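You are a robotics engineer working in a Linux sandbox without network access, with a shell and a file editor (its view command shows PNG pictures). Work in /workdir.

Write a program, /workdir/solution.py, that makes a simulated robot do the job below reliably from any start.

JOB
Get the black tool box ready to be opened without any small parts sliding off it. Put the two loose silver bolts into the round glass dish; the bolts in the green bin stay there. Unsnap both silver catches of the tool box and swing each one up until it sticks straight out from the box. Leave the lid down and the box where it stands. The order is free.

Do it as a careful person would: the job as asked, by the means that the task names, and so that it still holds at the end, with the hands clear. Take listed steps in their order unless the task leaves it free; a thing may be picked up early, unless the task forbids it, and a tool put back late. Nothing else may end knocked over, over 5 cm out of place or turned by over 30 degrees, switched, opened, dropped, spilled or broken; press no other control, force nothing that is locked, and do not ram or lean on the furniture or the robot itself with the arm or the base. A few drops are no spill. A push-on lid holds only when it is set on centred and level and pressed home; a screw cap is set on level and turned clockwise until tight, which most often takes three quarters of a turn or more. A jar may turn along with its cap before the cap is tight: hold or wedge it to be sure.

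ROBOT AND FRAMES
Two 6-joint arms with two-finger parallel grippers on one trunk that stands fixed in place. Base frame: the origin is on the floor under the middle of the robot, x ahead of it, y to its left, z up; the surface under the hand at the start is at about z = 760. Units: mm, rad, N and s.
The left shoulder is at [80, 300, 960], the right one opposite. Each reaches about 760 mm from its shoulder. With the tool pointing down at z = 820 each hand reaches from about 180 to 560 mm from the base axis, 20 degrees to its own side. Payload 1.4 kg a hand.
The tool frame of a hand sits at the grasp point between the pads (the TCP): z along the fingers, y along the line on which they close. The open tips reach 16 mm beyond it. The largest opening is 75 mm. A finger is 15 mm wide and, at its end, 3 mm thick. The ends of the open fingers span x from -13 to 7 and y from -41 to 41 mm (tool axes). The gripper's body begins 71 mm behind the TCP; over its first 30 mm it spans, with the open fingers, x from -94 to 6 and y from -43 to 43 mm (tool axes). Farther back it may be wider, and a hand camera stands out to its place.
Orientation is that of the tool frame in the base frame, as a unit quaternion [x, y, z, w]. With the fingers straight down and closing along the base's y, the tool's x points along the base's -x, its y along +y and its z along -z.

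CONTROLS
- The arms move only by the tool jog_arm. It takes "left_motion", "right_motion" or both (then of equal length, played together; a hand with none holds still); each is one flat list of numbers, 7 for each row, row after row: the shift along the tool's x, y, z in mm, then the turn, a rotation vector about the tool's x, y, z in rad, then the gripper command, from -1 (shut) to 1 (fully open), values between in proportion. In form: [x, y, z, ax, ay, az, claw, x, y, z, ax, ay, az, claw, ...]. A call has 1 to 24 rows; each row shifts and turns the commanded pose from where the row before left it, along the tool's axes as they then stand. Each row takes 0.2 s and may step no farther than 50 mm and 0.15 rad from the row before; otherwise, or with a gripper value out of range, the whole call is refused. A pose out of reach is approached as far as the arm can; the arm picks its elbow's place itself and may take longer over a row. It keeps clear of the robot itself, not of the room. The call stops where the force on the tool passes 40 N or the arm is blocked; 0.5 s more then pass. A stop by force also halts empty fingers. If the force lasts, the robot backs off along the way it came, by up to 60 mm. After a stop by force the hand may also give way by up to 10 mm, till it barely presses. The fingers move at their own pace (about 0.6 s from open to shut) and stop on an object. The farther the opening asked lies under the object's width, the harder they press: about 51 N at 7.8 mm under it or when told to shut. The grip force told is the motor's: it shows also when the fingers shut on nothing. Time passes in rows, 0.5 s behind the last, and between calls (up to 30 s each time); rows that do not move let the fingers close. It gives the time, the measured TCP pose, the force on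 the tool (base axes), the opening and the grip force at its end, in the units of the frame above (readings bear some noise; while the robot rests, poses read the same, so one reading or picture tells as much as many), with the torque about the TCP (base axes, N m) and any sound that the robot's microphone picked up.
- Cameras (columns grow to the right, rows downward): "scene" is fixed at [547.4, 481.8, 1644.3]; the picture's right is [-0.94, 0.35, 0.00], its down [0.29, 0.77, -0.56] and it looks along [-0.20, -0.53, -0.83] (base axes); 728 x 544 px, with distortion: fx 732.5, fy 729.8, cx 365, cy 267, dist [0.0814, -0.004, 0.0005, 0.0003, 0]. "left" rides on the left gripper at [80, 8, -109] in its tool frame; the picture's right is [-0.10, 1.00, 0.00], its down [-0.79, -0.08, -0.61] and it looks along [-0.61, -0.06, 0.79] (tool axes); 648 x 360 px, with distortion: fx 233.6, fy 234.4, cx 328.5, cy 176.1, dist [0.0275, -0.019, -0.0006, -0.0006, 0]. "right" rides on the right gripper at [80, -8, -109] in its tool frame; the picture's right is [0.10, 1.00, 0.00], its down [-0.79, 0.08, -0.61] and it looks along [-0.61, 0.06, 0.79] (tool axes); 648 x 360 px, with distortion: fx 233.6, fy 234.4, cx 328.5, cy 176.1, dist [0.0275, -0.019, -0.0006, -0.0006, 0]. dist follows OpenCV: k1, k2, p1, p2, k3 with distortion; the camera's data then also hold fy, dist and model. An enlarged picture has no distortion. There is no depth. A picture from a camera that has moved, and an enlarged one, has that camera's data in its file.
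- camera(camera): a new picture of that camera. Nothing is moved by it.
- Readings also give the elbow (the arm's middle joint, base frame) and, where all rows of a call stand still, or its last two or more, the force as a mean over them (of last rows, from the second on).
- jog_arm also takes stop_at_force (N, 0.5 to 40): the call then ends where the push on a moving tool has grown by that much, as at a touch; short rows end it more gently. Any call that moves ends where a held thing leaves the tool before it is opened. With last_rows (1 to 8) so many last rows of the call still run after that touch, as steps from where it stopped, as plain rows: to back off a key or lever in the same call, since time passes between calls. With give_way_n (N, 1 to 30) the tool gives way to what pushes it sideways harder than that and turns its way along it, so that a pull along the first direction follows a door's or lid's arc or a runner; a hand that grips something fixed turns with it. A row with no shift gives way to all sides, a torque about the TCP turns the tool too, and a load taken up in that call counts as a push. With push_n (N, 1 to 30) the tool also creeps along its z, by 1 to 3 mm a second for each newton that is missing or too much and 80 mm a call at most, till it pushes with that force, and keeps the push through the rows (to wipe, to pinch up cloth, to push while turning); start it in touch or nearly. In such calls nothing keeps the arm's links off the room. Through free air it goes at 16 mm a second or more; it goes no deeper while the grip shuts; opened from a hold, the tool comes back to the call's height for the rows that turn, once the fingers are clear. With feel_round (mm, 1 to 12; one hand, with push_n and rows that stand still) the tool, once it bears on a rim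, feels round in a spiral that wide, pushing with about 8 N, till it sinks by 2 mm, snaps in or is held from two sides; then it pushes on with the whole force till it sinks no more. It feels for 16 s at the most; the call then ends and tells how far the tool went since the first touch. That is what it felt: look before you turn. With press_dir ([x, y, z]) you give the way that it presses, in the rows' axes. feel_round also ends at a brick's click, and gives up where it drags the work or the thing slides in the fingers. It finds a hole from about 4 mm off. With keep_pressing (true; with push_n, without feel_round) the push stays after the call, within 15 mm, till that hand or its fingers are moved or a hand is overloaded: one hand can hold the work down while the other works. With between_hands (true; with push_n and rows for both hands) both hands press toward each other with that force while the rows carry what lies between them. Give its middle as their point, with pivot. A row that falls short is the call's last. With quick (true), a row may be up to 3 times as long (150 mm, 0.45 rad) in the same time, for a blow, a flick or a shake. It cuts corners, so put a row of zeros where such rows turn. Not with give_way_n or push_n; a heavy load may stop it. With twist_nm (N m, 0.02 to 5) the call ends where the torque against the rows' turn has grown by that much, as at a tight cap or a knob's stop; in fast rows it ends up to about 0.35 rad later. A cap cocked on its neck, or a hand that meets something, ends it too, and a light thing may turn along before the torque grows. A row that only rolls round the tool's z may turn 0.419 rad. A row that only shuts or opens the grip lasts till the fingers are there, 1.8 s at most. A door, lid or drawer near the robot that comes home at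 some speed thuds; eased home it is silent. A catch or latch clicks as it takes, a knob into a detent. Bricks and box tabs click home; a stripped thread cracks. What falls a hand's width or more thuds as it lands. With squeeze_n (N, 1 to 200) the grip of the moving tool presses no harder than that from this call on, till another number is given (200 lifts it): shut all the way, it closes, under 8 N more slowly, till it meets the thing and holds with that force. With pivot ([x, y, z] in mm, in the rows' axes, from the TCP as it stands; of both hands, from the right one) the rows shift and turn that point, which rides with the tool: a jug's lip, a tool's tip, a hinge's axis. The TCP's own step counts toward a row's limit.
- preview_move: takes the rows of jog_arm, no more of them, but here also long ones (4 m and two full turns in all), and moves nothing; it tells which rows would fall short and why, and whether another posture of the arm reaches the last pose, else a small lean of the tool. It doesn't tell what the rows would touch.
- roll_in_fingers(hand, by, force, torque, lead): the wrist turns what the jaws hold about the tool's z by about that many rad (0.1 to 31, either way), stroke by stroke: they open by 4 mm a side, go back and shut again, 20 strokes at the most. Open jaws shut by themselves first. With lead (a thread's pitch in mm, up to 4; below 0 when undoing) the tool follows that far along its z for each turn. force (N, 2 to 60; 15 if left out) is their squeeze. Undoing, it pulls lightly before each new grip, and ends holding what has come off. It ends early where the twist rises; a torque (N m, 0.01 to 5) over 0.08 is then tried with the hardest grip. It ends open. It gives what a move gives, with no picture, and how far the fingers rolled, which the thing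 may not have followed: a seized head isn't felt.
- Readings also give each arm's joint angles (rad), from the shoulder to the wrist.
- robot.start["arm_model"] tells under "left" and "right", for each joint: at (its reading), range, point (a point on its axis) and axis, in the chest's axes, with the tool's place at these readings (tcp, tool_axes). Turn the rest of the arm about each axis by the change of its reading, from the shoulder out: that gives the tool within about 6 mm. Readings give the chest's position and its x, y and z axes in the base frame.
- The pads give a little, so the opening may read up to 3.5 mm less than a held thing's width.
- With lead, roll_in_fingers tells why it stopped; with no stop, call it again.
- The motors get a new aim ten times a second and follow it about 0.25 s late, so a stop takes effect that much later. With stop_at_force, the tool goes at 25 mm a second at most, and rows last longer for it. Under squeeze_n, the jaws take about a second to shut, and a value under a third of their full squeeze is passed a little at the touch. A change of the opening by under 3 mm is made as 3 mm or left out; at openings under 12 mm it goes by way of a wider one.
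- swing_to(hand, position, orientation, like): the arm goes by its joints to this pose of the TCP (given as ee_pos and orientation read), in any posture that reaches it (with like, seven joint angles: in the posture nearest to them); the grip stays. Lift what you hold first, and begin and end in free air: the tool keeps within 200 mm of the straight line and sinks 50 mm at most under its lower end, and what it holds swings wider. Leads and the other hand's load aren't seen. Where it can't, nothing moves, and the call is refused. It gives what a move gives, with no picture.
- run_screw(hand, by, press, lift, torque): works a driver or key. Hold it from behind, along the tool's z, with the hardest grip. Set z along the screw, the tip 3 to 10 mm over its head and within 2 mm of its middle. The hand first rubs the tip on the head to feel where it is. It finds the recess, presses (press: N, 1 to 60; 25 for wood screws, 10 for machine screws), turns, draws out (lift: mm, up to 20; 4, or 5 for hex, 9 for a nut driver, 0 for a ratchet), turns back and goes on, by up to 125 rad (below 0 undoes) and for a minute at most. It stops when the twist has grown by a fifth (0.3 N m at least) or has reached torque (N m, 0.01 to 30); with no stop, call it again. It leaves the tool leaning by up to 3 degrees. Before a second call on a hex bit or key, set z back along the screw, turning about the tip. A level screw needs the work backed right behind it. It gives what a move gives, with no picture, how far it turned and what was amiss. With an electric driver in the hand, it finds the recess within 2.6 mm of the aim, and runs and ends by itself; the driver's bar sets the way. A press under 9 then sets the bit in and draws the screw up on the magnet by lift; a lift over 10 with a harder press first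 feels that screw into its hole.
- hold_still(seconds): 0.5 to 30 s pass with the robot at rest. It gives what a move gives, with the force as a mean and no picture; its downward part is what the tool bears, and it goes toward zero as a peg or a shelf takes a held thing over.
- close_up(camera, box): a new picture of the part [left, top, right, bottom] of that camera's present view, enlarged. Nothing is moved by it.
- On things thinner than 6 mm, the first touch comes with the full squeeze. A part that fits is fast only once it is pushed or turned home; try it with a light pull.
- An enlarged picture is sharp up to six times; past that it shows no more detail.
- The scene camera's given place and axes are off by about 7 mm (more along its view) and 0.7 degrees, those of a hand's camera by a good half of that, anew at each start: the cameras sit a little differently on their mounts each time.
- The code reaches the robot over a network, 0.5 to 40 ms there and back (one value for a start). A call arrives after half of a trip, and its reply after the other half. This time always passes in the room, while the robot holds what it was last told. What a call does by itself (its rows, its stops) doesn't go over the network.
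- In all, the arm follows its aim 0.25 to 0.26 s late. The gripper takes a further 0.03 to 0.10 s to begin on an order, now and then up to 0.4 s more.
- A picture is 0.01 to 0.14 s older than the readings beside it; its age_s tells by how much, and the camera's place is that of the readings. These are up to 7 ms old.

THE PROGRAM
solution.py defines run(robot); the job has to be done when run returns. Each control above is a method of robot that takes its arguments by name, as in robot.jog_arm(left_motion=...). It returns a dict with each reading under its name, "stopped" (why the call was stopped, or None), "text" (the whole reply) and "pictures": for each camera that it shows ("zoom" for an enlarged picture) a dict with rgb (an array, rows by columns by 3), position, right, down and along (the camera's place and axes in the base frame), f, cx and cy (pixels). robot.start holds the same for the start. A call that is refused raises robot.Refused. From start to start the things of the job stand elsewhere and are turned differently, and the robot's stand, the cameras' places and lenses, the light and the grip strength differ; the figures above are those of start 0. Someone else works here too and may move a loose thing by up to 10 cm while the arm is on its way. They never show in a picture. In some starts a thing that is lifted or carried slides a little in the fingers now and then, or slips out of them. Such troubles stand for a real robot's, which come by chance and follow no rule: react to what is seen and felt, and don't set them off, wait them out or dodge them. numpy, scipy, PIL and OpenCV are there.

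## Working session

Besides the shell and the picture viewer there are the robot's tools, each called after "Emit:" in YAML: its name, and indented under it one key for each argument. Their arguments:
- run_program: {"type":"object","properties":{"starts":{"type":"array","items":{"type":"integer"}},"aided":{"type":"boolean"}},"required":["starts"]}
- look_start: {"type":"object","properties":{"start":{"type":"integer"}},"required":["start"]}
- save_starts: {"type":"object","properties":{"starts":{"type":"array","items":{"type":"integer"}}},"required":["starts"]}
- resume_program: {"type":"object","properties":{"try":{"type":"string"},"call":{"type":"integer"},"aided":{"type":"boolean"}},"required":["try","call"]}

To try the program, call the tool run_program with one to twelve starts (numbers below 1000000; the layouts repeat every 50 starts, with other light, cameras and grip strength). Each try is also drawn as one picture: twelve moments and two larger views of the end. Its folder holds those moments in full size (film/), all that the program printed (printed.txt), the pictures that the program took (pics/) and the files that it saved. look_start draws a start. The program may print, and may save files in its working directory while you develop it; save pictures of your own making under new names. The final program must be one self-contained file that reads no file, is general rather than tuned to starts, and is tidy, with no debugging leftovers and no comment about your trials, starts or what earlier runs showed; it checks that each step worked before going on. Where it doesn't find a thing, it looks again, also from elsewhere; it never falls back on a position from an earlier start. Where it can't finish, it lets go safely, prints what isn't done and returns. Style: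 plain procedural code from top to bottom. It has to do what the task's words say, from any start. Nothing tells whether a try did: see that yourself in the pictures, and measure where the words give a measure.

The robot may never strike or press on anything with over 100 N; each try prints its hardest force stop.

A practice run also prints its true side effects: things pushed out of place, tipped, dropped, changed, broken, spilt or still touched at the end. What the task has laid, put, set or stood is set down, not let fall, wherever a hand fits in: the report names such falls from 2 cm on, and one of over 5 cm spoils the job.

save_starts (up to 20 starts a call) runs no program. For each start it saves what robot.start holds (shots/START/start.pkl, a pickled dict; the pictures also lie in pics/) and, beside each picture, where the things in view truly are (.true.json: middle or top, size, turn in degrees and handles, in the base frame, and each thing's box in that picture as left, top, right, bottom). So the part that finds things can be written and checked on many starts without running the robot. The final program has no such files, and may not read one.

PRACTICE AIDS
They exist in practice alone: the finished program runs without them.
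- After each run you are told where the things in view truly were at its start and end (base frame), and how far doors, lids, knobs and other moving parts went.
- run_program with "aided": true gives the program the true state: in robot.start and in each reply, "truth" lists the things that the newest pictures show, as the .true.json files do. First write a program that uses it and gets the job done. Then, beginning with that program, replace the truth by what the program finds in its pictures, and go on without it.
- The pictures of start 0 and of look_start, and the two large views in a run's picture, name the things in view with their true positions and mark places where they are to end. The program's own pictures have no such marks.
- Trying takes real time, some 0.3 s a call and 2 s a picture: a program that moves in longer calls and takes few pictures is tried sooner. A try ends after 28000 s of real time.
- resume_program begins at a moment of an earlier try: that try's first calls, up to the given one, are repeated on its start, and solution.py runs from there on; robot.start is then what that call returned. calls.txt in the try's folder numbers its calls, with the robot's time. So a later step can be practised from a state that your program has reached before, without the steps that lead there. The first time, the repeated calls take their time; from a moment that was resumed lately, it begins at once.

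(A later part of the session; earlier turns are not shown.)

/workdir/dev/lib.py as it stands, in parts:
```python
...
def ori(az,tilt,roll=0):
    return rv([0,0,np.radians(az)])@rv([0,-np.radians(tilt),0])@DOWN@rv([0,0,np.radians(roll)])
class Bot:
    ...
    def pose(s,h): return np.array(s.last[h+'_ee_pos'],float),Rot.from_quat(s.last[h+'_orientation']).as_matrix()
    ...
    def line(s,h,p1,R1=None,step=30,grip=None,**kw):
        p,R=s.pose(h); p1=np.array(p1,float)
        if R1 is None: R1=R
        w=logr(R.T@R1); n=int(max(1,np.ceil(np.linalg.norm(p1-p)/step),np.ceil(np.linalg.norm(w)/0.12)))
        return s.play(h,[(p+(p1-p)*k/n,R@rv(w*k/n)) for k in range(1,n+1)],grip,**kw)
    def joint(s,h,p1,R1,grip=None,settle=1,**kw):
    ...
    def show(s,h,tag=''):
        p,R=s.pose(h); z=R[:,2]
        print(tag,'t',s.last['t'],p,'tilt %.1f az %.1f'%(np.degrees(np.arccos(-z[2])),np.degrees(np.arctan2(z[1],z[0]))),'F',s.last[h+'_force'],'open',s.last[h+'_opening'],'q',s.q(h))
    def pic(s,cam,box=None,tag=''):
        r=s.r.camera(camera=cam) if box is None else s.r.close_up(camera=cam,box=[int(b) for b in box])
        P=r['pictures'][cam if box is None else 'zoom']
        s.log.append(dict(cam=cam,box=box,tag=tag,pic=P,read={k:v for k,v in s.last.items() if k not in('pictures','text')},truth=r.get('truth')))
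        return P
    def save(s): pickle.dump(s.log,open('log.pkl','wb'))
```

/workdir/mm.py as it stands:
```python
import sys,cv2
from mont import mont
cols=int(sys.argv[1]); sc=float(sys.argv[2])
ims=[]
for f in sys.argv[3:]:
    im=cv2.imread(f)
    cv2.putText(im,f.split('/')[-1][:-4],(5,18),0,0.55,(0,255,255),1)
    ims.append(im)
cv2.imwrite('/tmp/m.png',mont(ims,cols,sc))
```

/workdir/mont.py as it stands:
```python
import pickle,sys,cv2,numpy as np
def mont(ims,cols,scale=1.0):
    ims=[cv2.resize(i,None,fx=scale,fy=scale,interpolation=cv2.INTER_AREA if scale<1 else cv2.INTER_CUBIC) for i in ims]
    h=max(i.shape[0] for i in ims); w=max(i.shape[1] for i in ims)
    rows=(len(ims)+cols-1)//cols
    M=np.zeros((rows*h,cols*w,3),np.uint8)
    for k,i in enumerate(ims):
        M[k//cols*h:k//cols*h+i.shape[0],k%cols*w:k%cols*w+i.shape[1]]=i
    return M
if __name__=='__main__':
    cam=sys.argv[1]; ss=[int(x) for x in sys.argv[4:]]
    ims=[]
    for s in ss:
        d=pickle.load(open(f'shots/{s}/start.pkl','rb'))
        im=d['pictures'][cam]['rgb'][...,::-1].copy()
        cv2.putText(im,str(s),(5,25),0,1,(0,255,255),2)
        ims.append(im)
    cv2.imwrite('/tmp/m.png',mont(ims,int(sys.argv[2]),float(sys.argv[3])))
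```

Emit:
run_program:
  starts: [0]
  aided: true

```text
start 0: the program ran to its end; ended at 12 s after 11 calls; force stops 0; side effects: none; picture: runs/005_start0/film.png
truly, at the start (base frame, mm): bolt middle [552.0, -17.0, 945.0], turned 89.0 degrees; glass dish middle [486.0, -244.0, 772.0], turned 27.0 degrees; bolt middle [620.0, 53.0, 945.0], turned -141.0 degrees; right tool box catch middle [469.0, -12.0, 870.0], turned to -0.0 degrees (shut 0.0, open 100.0); left tool box catch middle [469.0, 212.0, 870.0], turned to -0.0 degrees (shut 0.0, open 100.0); debug probe middle [678.0, -254.0, 764.0], turned -90.0 degrees; tool box lid middle [579.0, 100.0, 925.0], turned to -0.0 degrees (shut 0.0, open 105.0); tool box middle [575.0, 100.0, 820.0], turned -90.0 degrees; cream debug wire middle [736.0, -169.0, 782.0]; green debug wire middle [740.0, -172.0, 785.0]; blue debug wire middle [739.0, -170.0, 780.0]; purple debug wire middle [742.0, -172.0, 778.0]; red power plug middle [780.0, -345.0, 764.0], turned -90.0 degrees; flux brush middle [669.0, -560.0, 766.0], turned -90.0 degrees; orange jumper wire middle [759.0, -99.0, 849.0]; pink jumper wire middle [779.0, -73.0, 859.0]
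truly, at the end (base frame, mm): bolt middle [552.0, -17.0, 945.0], turned 89.0 degrees; glass dish middle [486.0, -244.0, 772.0], turned 27.0 degrees; bolt middle [620.0, 53.0, 945.0], turned -141.0 degrees; right tool box catch middle [469.0, -12.0, 870.0], turned to -0.0 degrees (shut 0.0, open 100.0); left tool box catch middle [469.0, 212.0, 870.0], turned to -0.0 degrees (shut 0.0, open 100.0); tool box lid middle [579.0, 100.0, 925.0], turned to -0.0 degrees (shut 0.0, open 105.0); yellow jumper wire middle [841.0, -50.0, 942.0]; black jumper cap middle [796.0, -94.0, 888.0], turned -90.0 degrees; long white jumper wire middle [777.0, -68.0, 864.0]; small logic chip middle [804.0, -108.0, 886.0], turned -90.0 degrees; pink jumper wire middle [779.0, -73.0, 859.0]; orange jumper wire middle [759.0, -99.0, 849.0]; interface board middle [839.0, -75.0, 889.0], turned -90.0 degrees; processor board middle [833.0, -75.0, 871.0], turned -90.0 degrees; purple wire middle [782.0, -67.0, 802.0]; memory board middle [839.0, -75.0, 854.0], turned -90.0 degrees
truly, parts that move: right tool box catch turns from 0 (shut) to 100 (open) degrees: -0 at the start, -0 to -0 on the way, -0 at the end; left tool box catch turns from 0 (shut) to 100 (open) degrees: -0 at the start, -0 to -0 on the way, -0 at the end; tool box lid turns from 0 (shut) to 105 (open) degrees: -0 at the start, -0 to -0 on the way, -0 at the end
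fk [ 393.66 -299.96  884.67] [ 393.8 -300.1  884.6]
 t 1.4 [ 382.9 -300.9  990.1] tilt 20.1 az -0.3 F [4.0, 0.9, 2.6] open 74.9 q [-0.    0.04  1.75  1.01  1.57 -0.01]
 t 4.1 [ 497.8 -199.  1099.7] tilt 69.9 az 10.0 F [-1.2, -1.1, -1.0] open 74.9 q [ 0.25 -0.13  1.93  0.12  1.64  0.03]
fk [ 497.85 -198.86 1099.67]
 t 6.5 [ 655.5  -58.3 1070.2] tilt 90.0 az 10.1 F [-6.3, -3.8, -1.2] open 74.9 q [ 0.46  0.58  1.5  -0.51  1.85  0.  ]
fk [ 655.81  -58.97 1069.57]
   ! stopped in row 18 (right hand): the force on the tool changed by as much as was asked; the commanded pose now lies on the row's line, as far along as the tool got []
 t 10.8 [ 660.4  -57.8 1046.7] tilt 97.0 az 9.7 F [0.6, 0.2, 0.0] open 74.9 q [ 0.46  0.66  1.6  -0.81  1.85 -0.01]
t: 10.8
left_ee_pos: [306.2, 299.4, 884.5]
left_orientation: [0.005, 1.0, 0.003, 0.001]
left_force: [-0.7, -0.4, 0.4]
left_wrist_torque: [0.04, 0.03, 0.0]
left_opening: 74.9
left_grasp_force: 0.0
left_joint angles: [0.009, 0.14, 0.0, 2.065, 0.935, 1.578, -0.003]
left_elbow: [116.7, 300.2, 1221.0]
right_ee_pos: [660.4, -57.8, 1046.7]
right_orientation: [-0.048, 0.661, 0.073, 0.746]
right_force: [0.6, 0.2, 0.0]
right_wrist_torque: [0.05, -0.02, -0.04]
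right_opening: 74.9
right_grasp_force: 0.0
right_joint angles: [0.456, 0.656, 0.0, 1.6, -0.815, 1.854, -0.01]
right_elbow: [223.0, -220.1, 1169.0]
right joints allow a turn about the tool's z of: [1.92, -1.92]
chest position: [0.1, 0.0, 960.1]
chest axes: [[1.0, 0.0, 0.0], [0.0, 1.0, 0.0], [0.0, 0.0, 1.0]]
stopped in row 18 (right hand): the force on the tool changed by as much as was asked; the commanded pose now lies on the row's line, as far along as the tool got
 t 11.6 [ 656.2  -58.8 1048.8] tilt 94.7 az 10.0 F [1.3, 0.2, -3.2] open 74.9 q [ 0.46  0.62  1.6  -0.74  1.85 -0.01]
```

View /workdir/runs/005_start0/film.png

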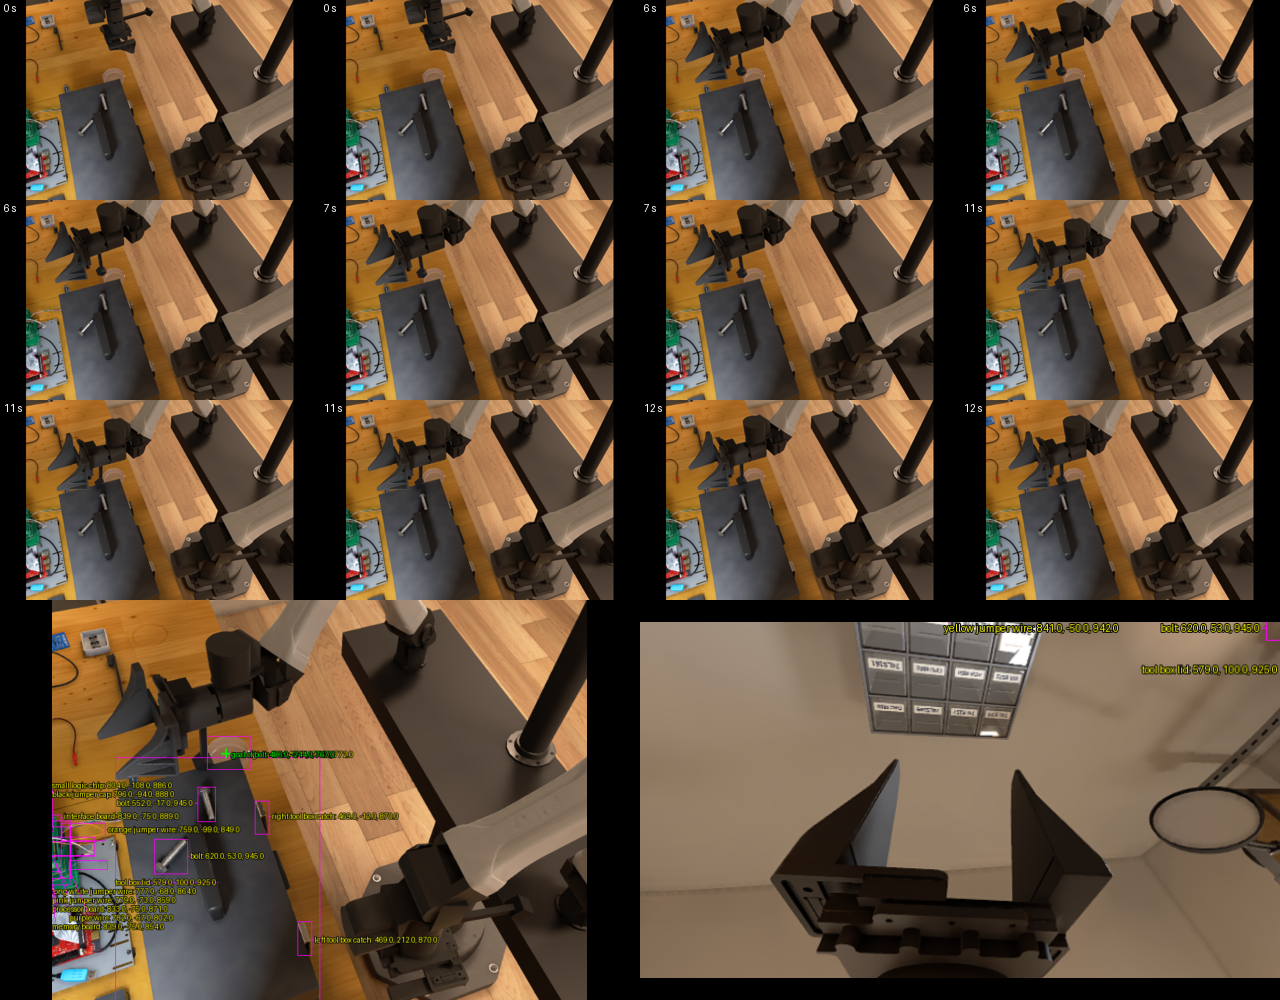

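```bash
cd /workdir; ls runs/005_start0/pics; python3 mm.py 2 1.2 $(ls runs/005_start0/pics/*.png | tail -4)
```

```text
000_left.json
000_left.png
000_right.json
000_right.png
000_scene.json
000_scene.png
007_scene.json
007_scene.png
008_right.json
008_right.png
010_scene.json
010_scene.png
011_right.json
011_right.png
```

View /tmp/m.png

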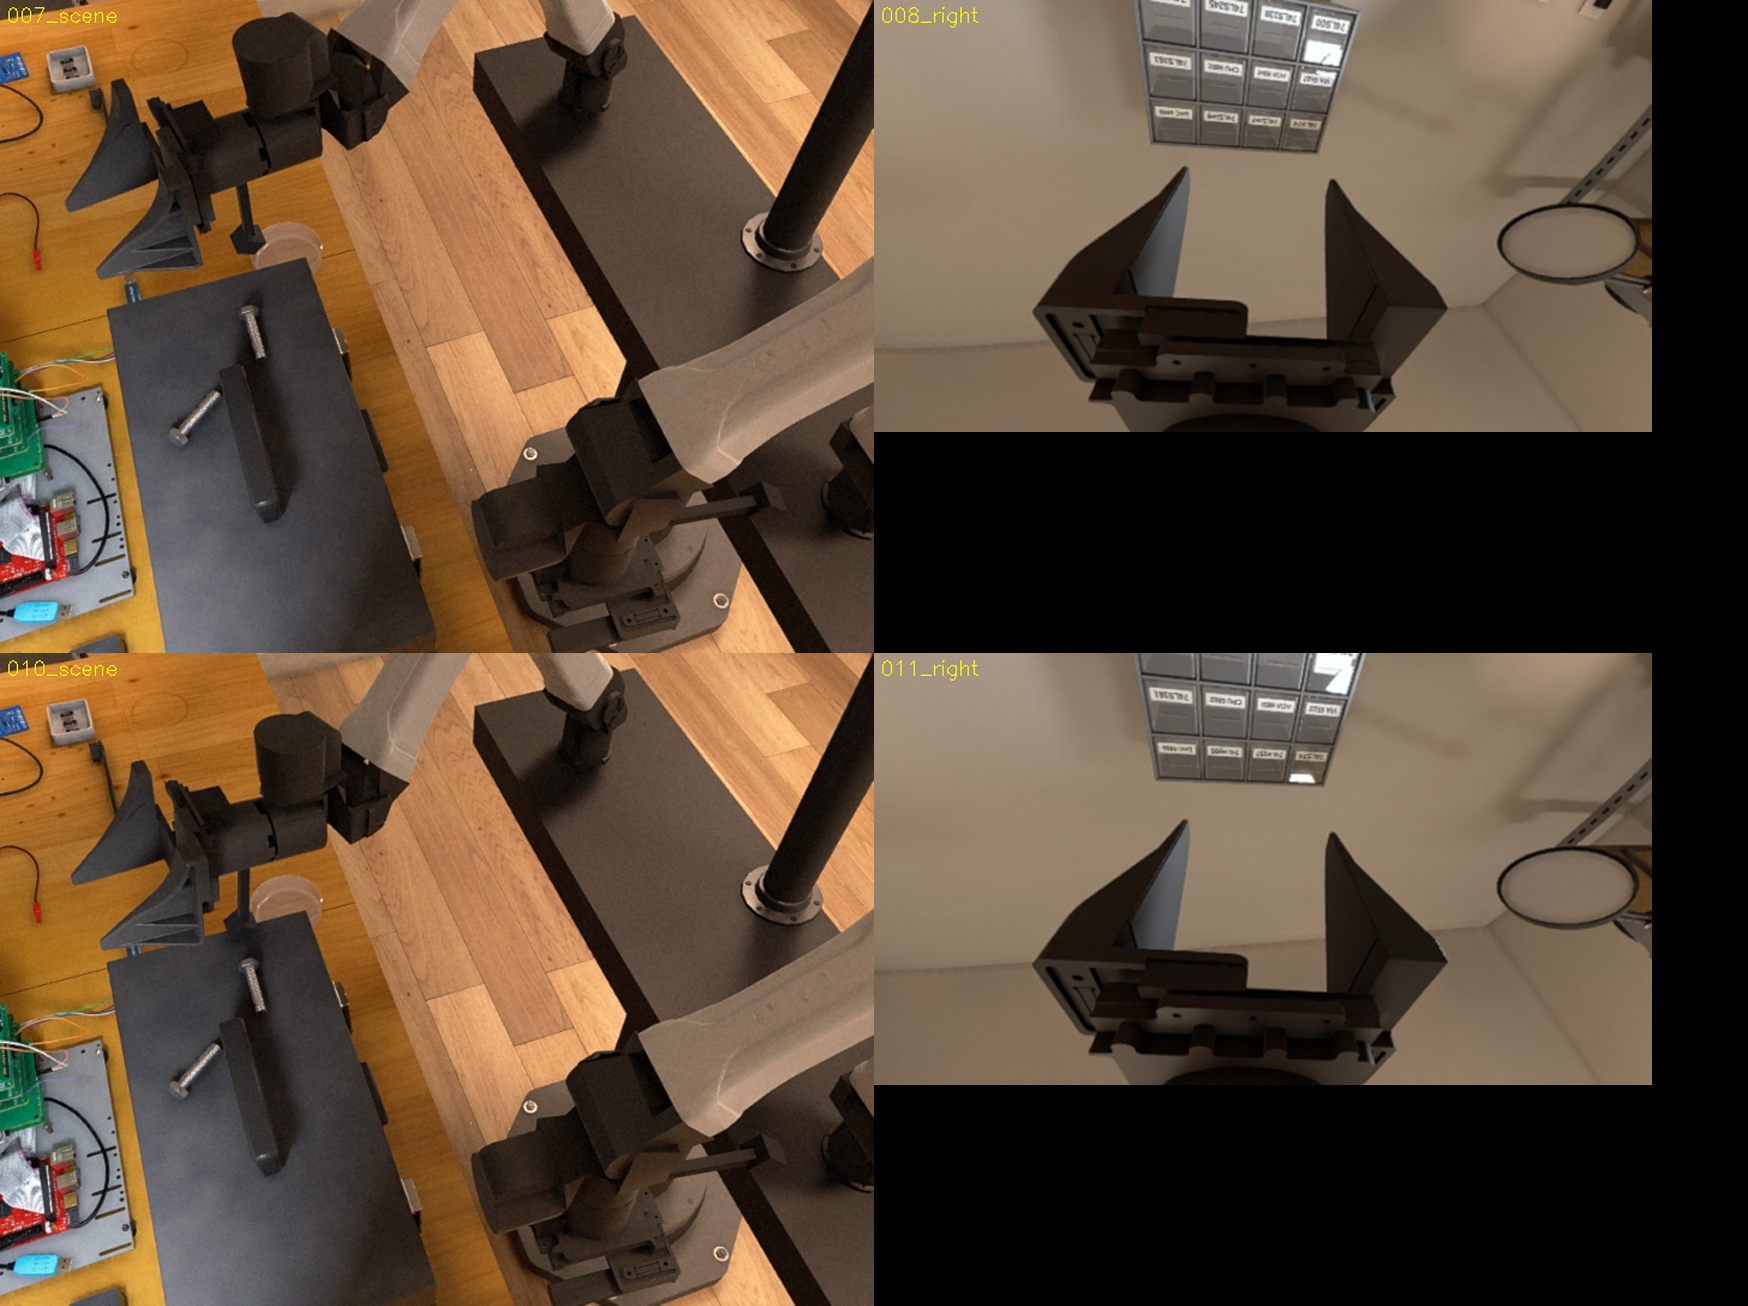

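```bash
cd /workdir && cat > dev/e2.py <<'E'
def run(robot):
    b=Bot(robot); h='right'
    b.line(h,[380,-300,990],ori(0,20),grip=-1); b.show(h)
    b.joint(h,[530,-70,990],ori(25,35)); b.show(h)
    p,R=b.pose(h)
    def step(d,n=1,**kw):
        r=robot.jog_arm(right_motion=(list(map(float,R.T@np.array(d)))+[0,0,0,-1])*n,**kw); b.last=r
        return r
    c=0
    for d in [-2]*4+[-10]*2+[-5]*12+[5]*14:
        c+=d; r=step([0,0,d]); b.show(h,'cmd %.0f'%(p[2]+c)); 
        if r['stopped']: print(r['stopped'])
    b.joint(h,[530,-70,975],ori(25,35)); b.show(h)
    for f in (3,6):
        r=step([0,0,-3],24,stop_at_force=f); b.show(h,'touch'); print(r['stopped'])
        r=robot.hold_still(seconds=1); b.last=r; b.show(h,'hold')
        for i in range(6):
            r=step([0,0,5]); b.show(h,'up')
        b.joint(h,[530,-70,975],ori(25,35)); b.show(h)
    r=step([0,0,0],12,push_n=3); b.show(h,'push'); print(r['text'])
    r=step([0,0,0],12,push_n=3); b.show(h,'push')
    for i in range(6):
        r=step([0,0,5]); b.show(h,'up')
    r=robot.swing_to(hand=h,position=[530,-70,1000],orientation=list(map(float,Rot.from_matrix(ori(25,35)).as_quat()))); b.last=r; b.show(h,'swing')
    r=robot.swing_to(hand=h,position=[530,-70,990],orientation=list(map(float,Rot.from_matrix(ori(25,35)).as_quat()))); b.last=r; b.show(h,'swing')
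    print(r['text'])
    b.save()
E
cat dev/lib.py dev/e2.py > solution.py
```

```text
(no output)
```

Emit:
run_program:
  starts: [0]

```text
start 0: the program ran to its end; ended at 59 s after 67 calls; force stops 0; side effects: none; picture: runs/006_start0/film.png
truly, at the start (base frame, mm): bolt middle [552.0, -17.0, 945.0], turned 89.0 degrees; glass dish middle [486.0, -244.0, 772.0], turned 27.0 degrees; bolt middle [620.0, 53.0, 945.0], turned -141.0 degrees; right tool box catch middle [469.0, -12.0, 870.0], turned to -0.0 degrees (shut 0.0, open 100.0); left tool box catch middle [469.0, 212.0, 870.0], turned to -0.0 degrees (shut 0.0, open 100.0); debug probe middle [678.0, -254.0, 764.0], turned -90.0 degrees; tool box lid middle [579.0, 100.0, 925.0], turned to -0.0 degrees (shut 0.0, open 105.0); tool box middle [575.0, 100.0, 820.0], turned -90.0 degrees; cream debug wire middle [736.0, -169.0, 782.0]; green debug wire middle [740.0, -172.0, 785.0]; blue debug wire middle [739.0, -170.0, 780.0]; purple debug wire middle [742.0, -172.0, 778.0]; red power plug middle [780.0, -345.0, 764.0], turned -90.0 degrees; flux brush middle [669.0, -560.0, 766.0], turned -90.0 degrees; orange jumper wire middle [759.0, -99.0, 849.0]; pink jumper wire middle [779.0, -73.0, 859.0]
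truly, at the end (base frame, mm): bolt middle [553.0, -17.0, 945.0], turned 89.0 degrees; glass dish middle [486.0, -244.0, 772.0], turned 27.0 degrees; bolt middle [621.0, 53.0, 945.0], turned -141.0 degrees; right tool box catch middle [470.0, -12.0, 870.0], turned to -0.0 degrees (shut 0.0, open 100.0); left tool box catch middle [470.0, 212.0, 870.0], turned to -0.0 degrees (shut 0.0, open 100.0); tool box lid middle [579.0, 100.0, 925.0], turned to -0.0 degrees (shut 0.0, open 105.0); tool box middle [576.0, 100.0, 820.0], turned -90.0 degrees; orange jumper wire middle [759.0, -99.0, 849.0]; long white jumper wire middle [777.0, -68.0, 864.0]; pink jumper wire middle [779.0, -73.0, 859.0]; black jumper cap middle [796.0, -94.0, 888.0], turned -90.0 degrees; small logic chip middle [804.0, -108.0, 886.0], turned -90.0 degrees; cream debug wire middle [736.0, -169.0, 782.0]; green debug wire middle [740.0, -172.0, 785.0]; blue debug wire middle [739.0, -170.0, 780.0]; purple wire middle [782.0, -67.0, 802.0]
truly, parts that move: right tool box catch turns from 0 (shut) to 100 (open) degrees: -0 at the start, -0 to -0 on the way, -0 at the end; left tool box catch turns from 0 (shut) to 100 (open) degrees: -0 at the start, -0 to -0 on the way, -0 at the end; tool box lid turns from 0 (shut) to 105 (open) degrees: -0 at the start, -0 to -0 on the way, -0 at the end
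tion: [0.005, 1.0, 0.003, 0.001]
left_force: [-0.1, 0.0, -0.3]
left_mean force: [-0.06, -0.01, 0.04]
left_wrist_torque: [0.01, 0.01, -0.02]
left_opening: 74.9
left_grasp_force: 0.0
left_joint angles: [0.007, 0.14, 0.0, 2.065, 0.935, 1.578, -0.003]
left_elbow: [116.7, 300.2, 1221.0]
right_ee_pos: [545.2, -61.5, 947.9]
right_orientation: [-0.207, 0.932, 0.064, 0.291]
right_force: [-5.6, -2.8, -0.4]
right_mean force: [-6.24, -3.33, -0.82]
right_wrist_torque: [-0.03, 0.05, 0.0]
right_opening: 0.0
right_grasp_force: 34.9
right_joint angles: [0.459, 0.689, 0.0, 1.093, 0.754, 1.583, 0.019]
right_elbow: [229.2, -216.7, 1163.9]
right joints allow a turn about the tool's z of: [2.094, -2.094]
chest position: [0.1, 0.0, 960.1]
chest axes: [[1.0, 0.0, 0.0], [0.0, 1.0, 0.0], [0.0, 0.0, 1.0]]
push t 52.6 [558.5 -55.5 947. ] tilt 36.4 az 25.0 F [-8.1, -2.9, 1.8] open 0.0 q [0.46 0.73 1.04 0.73 1.58 0.02]
up t 53.4 [559.  -55.3 947.2] tilt 36.3 az 25.1 F [-8.7, -4.6, -0.6] open 0.0 q [0.46 0.73 1.03 0.74 1.58 0.02]
up t 54.1 [559.7 -54.5 947.8] tilt 36.1 az 25.1 F [-8.9, -3.5, -1.9] open 0.0 q [0.46 0.74 1.01 0.76 1.58 0.02]
up t 54.9 [559.7 -54.1 948.2] tilt 35.7 az 25.1 F [-1.8, -1.2, 0.0] open 0.0 q [0.46 0.75 0.99 0.77 1.58 0.02]
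up t 55.6 [559.  -54.7 950.8] tilt 35.3 az 25.1 F [-10.2, -4.8, -4.3] open 0.0 q [0.46 0.76 0.97 0.8  1.58 0.02]
up t 56.4 [559.5 -54.3 955.2] tilt 35.3 az 25.1 F [-8.3, -3.8, -3.9] open 0.0 q [0.46 0.77 0.94 0.82 1.58 0.02]
up t 57.1 [559.7 -54.6 959.2] tilt 35.2 az 24.9 F [-11.8, -6.2, -4.3] open 0.0 q [0.46 0.77 0.92 0.84 1.58 0.02]
swing t 57.9 [533.8 -69.  998.4] tilt 35.1 az 24.9 F [10.4, 4.6, 4.0] open 0.0 q [0.46 0.64 0.98 0.91 1.58 0.02]
swing t 58.7 [529.7 -70.2 982.4] tilt 33.8 az 25.0 F [7.2, 3.5, 2.9] open 0.0 q [0.46 0.63 1.04 0.87 1.58 0.02]
t: 58.7
left_ee_pos: [306.1, 299.4, 884.4]
left_orientation: [0.005, 1.0, 0.003, 0.001]
left_force: [-0.4, -0.6, 0.4]
left_wrist_torque: [0.0, 0.0, -0.01]
left_opening: 74.9
left_grasp_force: 0.2
left_joint angles: [0.007, 0.14, 0.0, 2.065, 0.935, 1.578, -0.003]
left_elbow: [117.1, 300.1, 1221.0]
right_ee_pos: [529.7, -70.2, 982.4]
right_orientation: [-0.207, 0.934, 0.063, 0.284]
right_force: [7.2, 3.5, 2.9]
right_wrist_torque: [-0.04, 0.05, -0.04]
right_opening: 0.0
right_grasp_force: 35.2
right_joint angles: [0.457, 0.632, 0.0, 1.045, 0.874, 1.581, 0.017]
right_elbow: [218.0, -222.1, 1173.0]
chest position: [0.1, 0.0, 960.1]
chest axes: [[1.0, 0.0, 0.0], [0.0, 1.0, 0.0], [0.0, 0.0, 1.0]]
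```

```bash
cd /workdir; head -72 runs/006_start0/printed.txt | cut -c1-200
```

```text
 t 1.4 [ 382.9 -300.9  990.1] tilt 20.1 az -0.3 F [4.0, 0.9, 2.6] open 0.0 q [-0.    0.04  1.75  1.01  1.57 -0.01]
 t 4.3 [530.3 -68.4 989.5] tilt 35.0 az 24.8 F [-8.2, -5.1, -3.7] open 0.0 q [0.46 0.62 1.05 0.86 1.59 0.02]
cmd 988 t 5.0 [532.  -67.9 990.5] tilt 35.5 az 24.8 F [-1.1, -0.8, 0.0] open 0.0 q [0.46 0.62 1.05 0.85 1.59 0.02]
cmd 986 t 5.7 [531.9 -67.5 989. ] tilt 35.4 az 24.8 F [-3.4, -2.1, -1.0] open 0.0 q [0.46 0.62 1.05 0.85 1.59 0.02]
cmd 984 t 6.5 [533.3 -66.7 987.7] tilt 35.7 az 25.0 F [2.3, 0.3, 2.0] open 0.0 q [0.46 0.62 1.06 0.84 1.59 0.02]
cmd 982 t 7.2 [533.2 -66.4 986.8] tilt 35.7 az 25.0 F [0.4, 0.5, 2.3] open 0.0 q [0.46 0.62 1.06 0.84 1.59 0.02]
cmd 972 t 8.0 [532.9 -66.8 973.9] tilt 35.4 az 24.8 F [5.0, 1.7, 2.9] open 0.0 q [0.46 0.62 1.12 0.79 1.59 0.02]
cmd 962 t 8.7 [533.2 -66.9 962.7] tilt 35.4 az 24.8 F [3.1, 1.1, 2.1] open 0.0 q [0.46 0.61 1.16 0.75 1.59 0.02]
cmd 956 t 9.4 [533.3 -66.5 958.6] tilt 35.3 az 24.9 F [0.8, 0.0, 1.1] open 0.0 q [0.46 0.61 1.18 0.73 1.59 0.02]
cmd 952 t 10.2 [534.  -67.3 954.1] tilt 35.4 az 24.8 F [2.3, 1.3, 0.8] open 0.0 q [0.46 0.61 1.2  0.71 1.59 0.02]
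cmd 946 t 10.9 [533.5 -66.7 949. ] tilt 35.5 az 24.8 F [4.8, 2.3, 2.4] open 0.0 q [0.46 0.61 1.22 0.69 1.59 0.02]
cmd 942 t 11.7 [535.2 -67.3 947.3] tilt 35.8 az 24.7 F [4.2, 1.8, 4.6] open 0.0 q [0.46 0.61 1.23 0.68 1.59 0.02]
cmd 936 t 12.4 [536.1 -66.3 947.2] tilt 36.5 az 24.8 F [3.9, 1.6, 6.2] open 0.0 q [0.46 0.61 1.24 0.65 1.59 0.02]
cmd 932 t 13.1 [536.8 -65.9 946.8] tilt 37.0 az 24.8 F [3.4, 2.7, 6.2] open 0.0 q [0.46 0.6  1.25 0.64 1.59 0.02]
cmd 926 t 13.9 [537.7 -66.4 946.4] tilt 37.5 az 24.6 F [-1.3, -0.4, 5.2] open 0.0 q [0.46 0.6  1.27 0.62 1.59 0.02]
cmd 922 t 14.6 [538.4 -65.2 946.2] tilt 37.8 az 24.7 F [1.4, 0.3, 7.0] open 0.0 q [0.46 0.6  1.28 0.61 1.59 0.02]
cmd 916 t 15.3 [540.1 -64.5 945.8] tilt 38.9 az 24.8 F [3.0, 1.9, 10.0] open 0.0 q [0.46 0.59 1.29 0.58 1.59 0.02]
cmd 912 t 16.1 [542.3 -63.4 945.6] tilt 39.5 az 24.9 F [1.0, 1.7, 9.3] open 0.0 q [0.46 0.59 1.3  0.56 1.59 0.02]
cmd 906 t 16.8 [543.6 -62.3 945.2] tilt 40.2 az 24.8 F [-0.7, -0.4, 11.4] open 0.0 q [0.46 0.59 1.32 0.54 1.59 0.02]
cmd 902 t 17.6 [546.1 -61.5 944.6] tilt 41.1 az 24.7 F [-2.0, -0.9, 12.4] open 0.0 q [0.46 0.58 1.33 0.51 1.59 0.02]
cmd 906 t 18.3 [546.3 -61.5 944.9] tilt 41.2 az 24.7 F [-5.6, -1.7, 6.5] open 0.0 q [0.46 0.58 1.33 0.51 1.59 0.02]
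cmd 912 t 19.0 [546.7 -62.2 945.3] tilt 41.1 az 24.7 F [-8.0, -2.8, 3.8] open 0.0 q [0.46 0.58 1.33 0.51 1.59 0.02]
cmd 916 t 19.8 [546.2 -61.3 945.3] tilt 41.1 az 24.7 F [-8.4, -2.8, 1.6] open 0.0 q [0.46 0.58 1.32 0.52 1.59 0.02]
cmd 922 t 20.5 [545.8 -61.9 945.8] tilt 40.2 az 24.6 F [-0.8, -0.4, 2.0] open 0.0 q [0.46 0.6  1.3  0.55 1.59 0.02]
cmd 926 t 21.3 [545.2 -61.2 945.9] tilt 40.1 az 24.7 F [-8.7, -3.3, 0.0] open 0.0 q [0.46 0.6  1.29 0.55 1.59 0.02]
cmd 932 t 22.0 [542.8 -62.8 946.3] tilt 39.0 az 24.7 F [-8.6, -3.8, -0.8] open 0.0 q [0.46 0.6  1.28 0.58 1.59 0.02]
cmd 936 t 22.7 [541.2 -63.5 946.6] tilt 38.1 az 24.8 F [-6.0, -2.7, -0.9] open 0.0 q [0.46 0.61 1.26 0.61 1.59 0.02]
cmd 942 t 23.5 [537.9 -65.7 947.2] tilt 37.1 az 24.6 F [-5.2, -2.7, -1.6] open 0.0 q [0.46 0.61 1.25 0.64 1.59 0.02]
cmd 946 t 24.2 [533.6 -66.9 948.9] tilt 35.9 az 24.6 F [-6.3, -2.9, -1.3] open 0.0 q [0.46 0.61 1.23 0.67 1.59 0.02]
cmd 952 t 25.0 [533.9 -67.1 953.8] tilt 35.9 az 24.6 F [-4.2, -2.7, -2.6] open 0.0 q [0.46 0.61 1.21 0.7  1.59 0.02]
cmd 956 t 25.7 [533.9 -66.9 958.4] tilt 35.8 az 24.7 F [-5.7, -4.1, -2.6] open 0.0 q [0.46 0.61 1.19 0.72 1.59 0.02]
cmd 962 t 26.4 [533.6 -67.7 961.5] tilt 35.6 az 24.8 F [-5.0, -3.7, -2.4] open 0.0 q [0.46 0.61 1.18 0.74 1.59 0.02]
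cmd 966 t 27.2 [533.1 -67.9 964.9] tilt 35.5 az 24.6 F [-4.6, -2.6, -2.7] open 0.0 q [0.46 0.61 1.16 0.75 1.59 0.02]
cmd 972 t 27.9 [533.4 -67.5 971.1] tilt 35.6 az 24.8 F [-4.8, -2.6, -1.6] open 0.0 q [0.46 0.61 1.13 0.77 1.59 0.02]
 t 29.4 [529.8 -70.1 971.8] tilt 34.5 az 24.7 F [-1.5, 0.0, -1.7] open 0.0 q [0.46 0.61 1.13 0.8  1.59 0.02]
touch t 30.6 [529.6 -69.7 970.3] tilt 34.6 az 24.7 F [5.3, 2.1, 0.8] open 0.0 q [0.46 0.61 1.13 0.8  1.59 0.02]
stopped in row 4 (right hand): the force on the tool changed by as much as was asked; the commanded pose now lies on the row's line, as far along as the tool got
hold t 32.2 [530.1 -69.9 970.2] tilt 34.6 az 25.2 F [4.6, 2.7, 1.9] open 0.0 q [0.46 0.61 1.13 0.79 1.58 0.01]
up t 32.9 [528.4 -69.4 972.3] tilt 34.4 az 25.4 F [3.0, 0.7, -0.5] open 0.0 q [0.46 0.61 1.12 0.81 1.58 0.02]
up t 33.7 [529.9 -70.2 978.1] tilt 34.7 az 25.4 F [-3.2, -1.3, -3.4] open 0.0 q [0.46 0.61 1.1  0.82 1.58 0.01]
up t 34.5 [529.5 -69.8 983.6] tilt 34.7 az 25.2 F [-9.0, -3.8, -4.2] open 0.0 q [0.46 0.61 1.08 0.85 1.58 0.02]
up t 35.2 [529.4 -69.9 990.2] tilt 34.8 az 25.3 F [-4.7, -1.2, -2.5] open 0.0 q [0.46 0.61 1.05 0.87 1.58 0.02]
up t 36.0 [529.2 -70.  996.8] tilt 35.0 az 25.3 F [-3.8, -1.6, -2.4] open 0.0 q [0.46 0.61 1.02 0.89 1.58 0.01]
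up t 36.7 [ 529.2  -69.3 1006.2] tilt 35.4 az 25.3 F [-9.2, -5.1, -5.4] open 0.0 q [0.46 0.62 0.98 0.92 1.58 0.02]
 t 38.2 [529.5 -70.7 971.4] tilt 34.4 az 25.1 F [-1.8, 0.2, 0.7] open 0.0 q [0.46 0.61 1.13 0.8  1.58 0.02]
touch t 39.3 [529.5 -70.5 968.7] tilt 34.4 az 25.0 F [3.5, 2.3, 0.9] open 0.0 q [0.46 0.61 1.14 0.79 1.58 0.02]
stopped in row 3 (right hand): the force on the tool changed by as much as was asked; the commanded pose now lies on the row's line, as far along as the tool got
hold t 40.9 [529.5 -70.3 968.6] tilt 34.4 az 25.0 F [-1.2, -0.7, -0.9] open 0.0 q [0.46 0.61 1.14 0.79 1.58 0.02]
up t 41.6 [529.5 -70.5 972.3] tilt 34.4 az 24.9 F [-5.4, -2.5, -4.4] open 0.0 q [0.46 0.61 1.12 0.81 1.58 0.02]
up t 42.3 [531.1 -69.7 983.1] tilt 35.1 az 25.1 F [-4.7, -2.3, -1.1] open 0.0 q [0.46 0.61 1.08 0.83 1.58 0.02]
up t 43.1 [529.9 -70.6 985.4] tilt 34.8 az 25.0 F [-4.4, -2.1, -3.2] open 0.0 q [0.46 0.61 1.07 0.85 1.58 0.02]
up t 43.8 [529.4 -70.6 990.7] tilt 34.8 az 25.1 F [-5.6, -1.9, -2.8] open 0.0 q [0.46 0.61 1.05 0.87 1.58 0.02]
up t 44.6 [530.  -70.5 997.8] tilt 35.2 az 25.1 F [-6.0, -2.6, -2.7] open 0.0 q [0.46 0.61 1.02 0.89 1.58 0.02]
up t 45.3 [ 530.1  -70.3 1003.9] tilt 35.3 az 25.1 F [-6.5, -3.6, -2.9] open 0.0 q [0.46 0.62 0.99 0.92 1.58 0.02]
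 t 46.8 [530.1 -69.  974. ] tilt 34.6 az 25.0 F [2.0, 1.1, 1.8] open 0.0 q [0.46 0.61 1.11 0.81 1.58 0.02]
push t 49.7 [545.2 -61.5 947.9] tilt 34.7 az 24.9 F [-5.6, -2.8, -0.4] open 0.0 q [0.46 0.69 1.09 0.75 1.58 0.02]
t: 49.7
left_ee_pos: [306.1, 299.4, 884.4]
left_orientation: [0.005, 1.0, 0.003, 0.001]
left_force: [-0.1, 0.0, -0.3]
left_mean force: [-0.06, -0.01, 0.04]
left_wrist_torque: [0.01, 0.01, -0.02]
left_opening: 74.9
left_grasp_force: 0.0
left_joint angles: [0.007, 0.14, 0.0, 2.065, 0.935, 1.578, -0.003]
left_elbow: [116.7, 300.2, 1221.0]
right_ee_pos: [545.2, -61.5, 947.9]
right_orientation: [-0.207, 0.932, 0.064, 0.291]
right_force: [-5.6, -2.8, -0.4]
right_mean force: [-6.24, -3.33, -0.82]
right_wrist_torque: [-0.03, 0.05, 0.0]
right_opening: 0.0
```

```bash
cd /workdir && cat >> dev/lib.py <<'E'
def project(P,X):
    X=np.atleast_2d(np.array(X,float))-P['position']
    c=X@np.array([P['right'],P['down'],P['along']]).T
    x=c[:,:2]/c[:,2:]
    if 'dist' in P:
        k1,k2,p1,p2,k3=P['dist']; r2=(x**2).sum(1,keepdims=True); a,b=x[:,:1],x[:,1:]
        x=x*(1+k1*r2+k2*r2**2+k3*r2**3)+np.hstack([2*p1*a*b+p2*(r2+2*a*a),p1*(r2+2*b*b)+2*p2*a*b])
    return x*[P['f'],P.get('fy',P['f'])]+[P['cx'],P['cy']]
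def zoom_at(b,cam,X,half,tag=''):
    P=b.pic(cam,tag=tag); u=project(P,X)[0]; H,W=P['rgb'].shape[:2]
    hw,hh=half,half*H/W
    u=np.clip(u,[hw,hh],[W-hw,H-hh])
    return b.pic(cam,[u[0]-hw,u[1]-hh,u[0]+hw,u[1]+hh],tag=tag)
E
cat > dev/e3.py <<'E'
def run(robot):
    b=Bot(robot); h='right'
    T={t['name']:t for t in robot.start['truth']}
    c=np.array(T['right tool box catch']['centre'])
    b.line(h,[380,-300,990],ori(0,20)); b.show(h)
    for d,az,tilt in [([-90,-40,20],20,40),([-70,0,-10],0,50),([-40,0,-25],0,65),([-30,-110,-10],60,50),([-70,-30,-50],20,70),([-20,-30,110],20,10)]:
        if d[2]>100: b.joint(h,c+[-120,-60,110],ori(az,30))
        b.joint(h,c+d,ori(az,tilt)); b.show(h)
        zoom_at(b,h,c,80)
    b.save()
E
cat dev/lib.py dev/e3.py > solution.py
```

```text
(no output)
```

Emit:
run_program:
  starts: [1]
  aided: true

```text
start 1: the program ran to its end; ended at 21 s after 27 calls; force stops 0; side effects: none; picture: runs/007_start1/film.png
truly, at the start (base frame, mm): bolt middle [577.0, 68.0, 945.0], turned -124.0 degrees; glass dish middle [536.0, -321.0, 772.0], turned -96.0 degrees; bolt middle [673.0, -85.0, 945.0], turned 164.0 degrees; right tool box catch middle [519.0, -12.0, 870.0], turned to -0.0 degrees (shut 0.0, open 100.0); left tool box catch middle [519.0, 212.0, 870.0], turned to -0.0 degrees (shut 0.0, open 100.0); tool box lid middle [629.0, 100.0, 925.0], turned to -0.0 degrees (shut 0.0, open 105.0); tool box middle [625.0, 100.0, 820.0], turned -90.0 degrees; debug probe middle [728.0, -254.0, 764.0], turned -90.0 degrees; cream debug wire middle [786.0, -169.0, 782.0]; green debug wire middle [790.0, -172.0, 785.0]; blue debug wire middle [789.0, -170.0, 780.0]; purple debug wire middle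 [792.0, -172.0, 778.0]; flux brush middle [719.0, -560.0, 766.0], turned -90.0 degrees
truly, at the end (base frame, mm): bolt middle [578.0, 68.0, 945.0], turned -124.0 degrees; glass dish middle [536.0, -321.0, 772.0], turned -96.0 degrees; bolt middle [675.0, -85.0, 945.0], turned 164.0 degrees; right tool box catch middle [521.0, -13.0, 870.0], turned to -0.0 degrees (shut 0.0, open 100.0); left tool box catch middle [520.0, 211.0, 870.0], turned to -0.0 degrees (shut 0.0, open 100.0); tool box lid middle [630.0, 100.0, 925.0], turned to -0.0 degrees (shut 0.0, open 105.0); tool box middle [627.0, 100.0, 820.0], turned -90.0 degrees; orange jumper wire middle [809.0, -99.0, 849.0]; long white jumper wire middle [827.0, -68.0, 864.0]; pink jumper wire middle [829.0, -73.0, 859.0]; cream debug wire middle [786.0, -169.0, 782.0]; small logic chip middle [854.0, -108.0, 886.0], turned -90.0 degrees; green debug wire middle [790.0, -172.0, 785.0]; blue debug wire middle [789.0, -170.0, 780.0]; purple wire middle [832.0, -67.0, 802.0]; purple debug wire middle [792.0, -172.0, 778.0]
truly, parts that move: right tool box catch turns from 0 (shut) to 100 (open) degrees: -0 at the start, -0 to -0 on the way, -0 at the end; left tool box catch turns from 0 (shut) to 100 (open) degrees: -0 at the start, -0 to -0 on the way, -0 at the end; tool box lid turns from 0 (shut) to 105 (open) degrees: -0 at the start, -0 to -0 on the way, -0 at the end
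 t 1.4 [ 381.4 -300.5  987.7] tilt 20.0 az 0.4 F [5.1, 0.3, 3.1] open 75.0 q [-0.    0.03  1.76  1.    1.57 -0.01]
 t 4.2 [426.6 -52.  885.3] tilt 39.3 az 19.9 F [-3.3, -2.6, -0.2] open 75.0 q [0.64 0.31 1.95 0.21 1.76 0.23]
 t 6.3 [451.2  -9.3 862.1] tilt 50.4 az 0.1 F [-4.7, -6.3, 1.3] open 75.0 q [0.78 0.51 1.86 0.07 2.15 0.57]
 t 8.2 [478.6 -12.7 844.8] tilt 65.3 az -0.0 F [0.9, 0.5, 1.8] open 75.0 q [ 0.79  0.6   2.02 -0.47  2.27  0.4 ]
 t 11.8 [ 489.1 -122.3  859.9] tilt 49.8 az 60.6 F [3.4, 0.7, -2.4] open 75.0 q [ 0.24  0.45  1.95  0.07  0.98 -0.6 ]
 t 14.7 [448.1 -42.7 819.4] tilt 70.2 az 20.3 F [1.3, 0.5, 2.8] open 75.0 q [ 0.69  0.6   2.41 -1.07  1.88  0.12]
IK short 39.438336405445256 [0.53 1.16 0.05 1.52 1.6  0.17]
 t 20.6 [512.8 -33.6 966.1] tilt 23.1 az 26.5 F [6.8, 4.4, 1.1] open 75.0 q [0.53 0.97 0.45 1.32 1.59 0.17]
```

```bash
cd /workdir; python3 mm.py 3 1.0 $(ls runs/007_start1/pics/*.png | tail -12)
```

```text
(no output)
```

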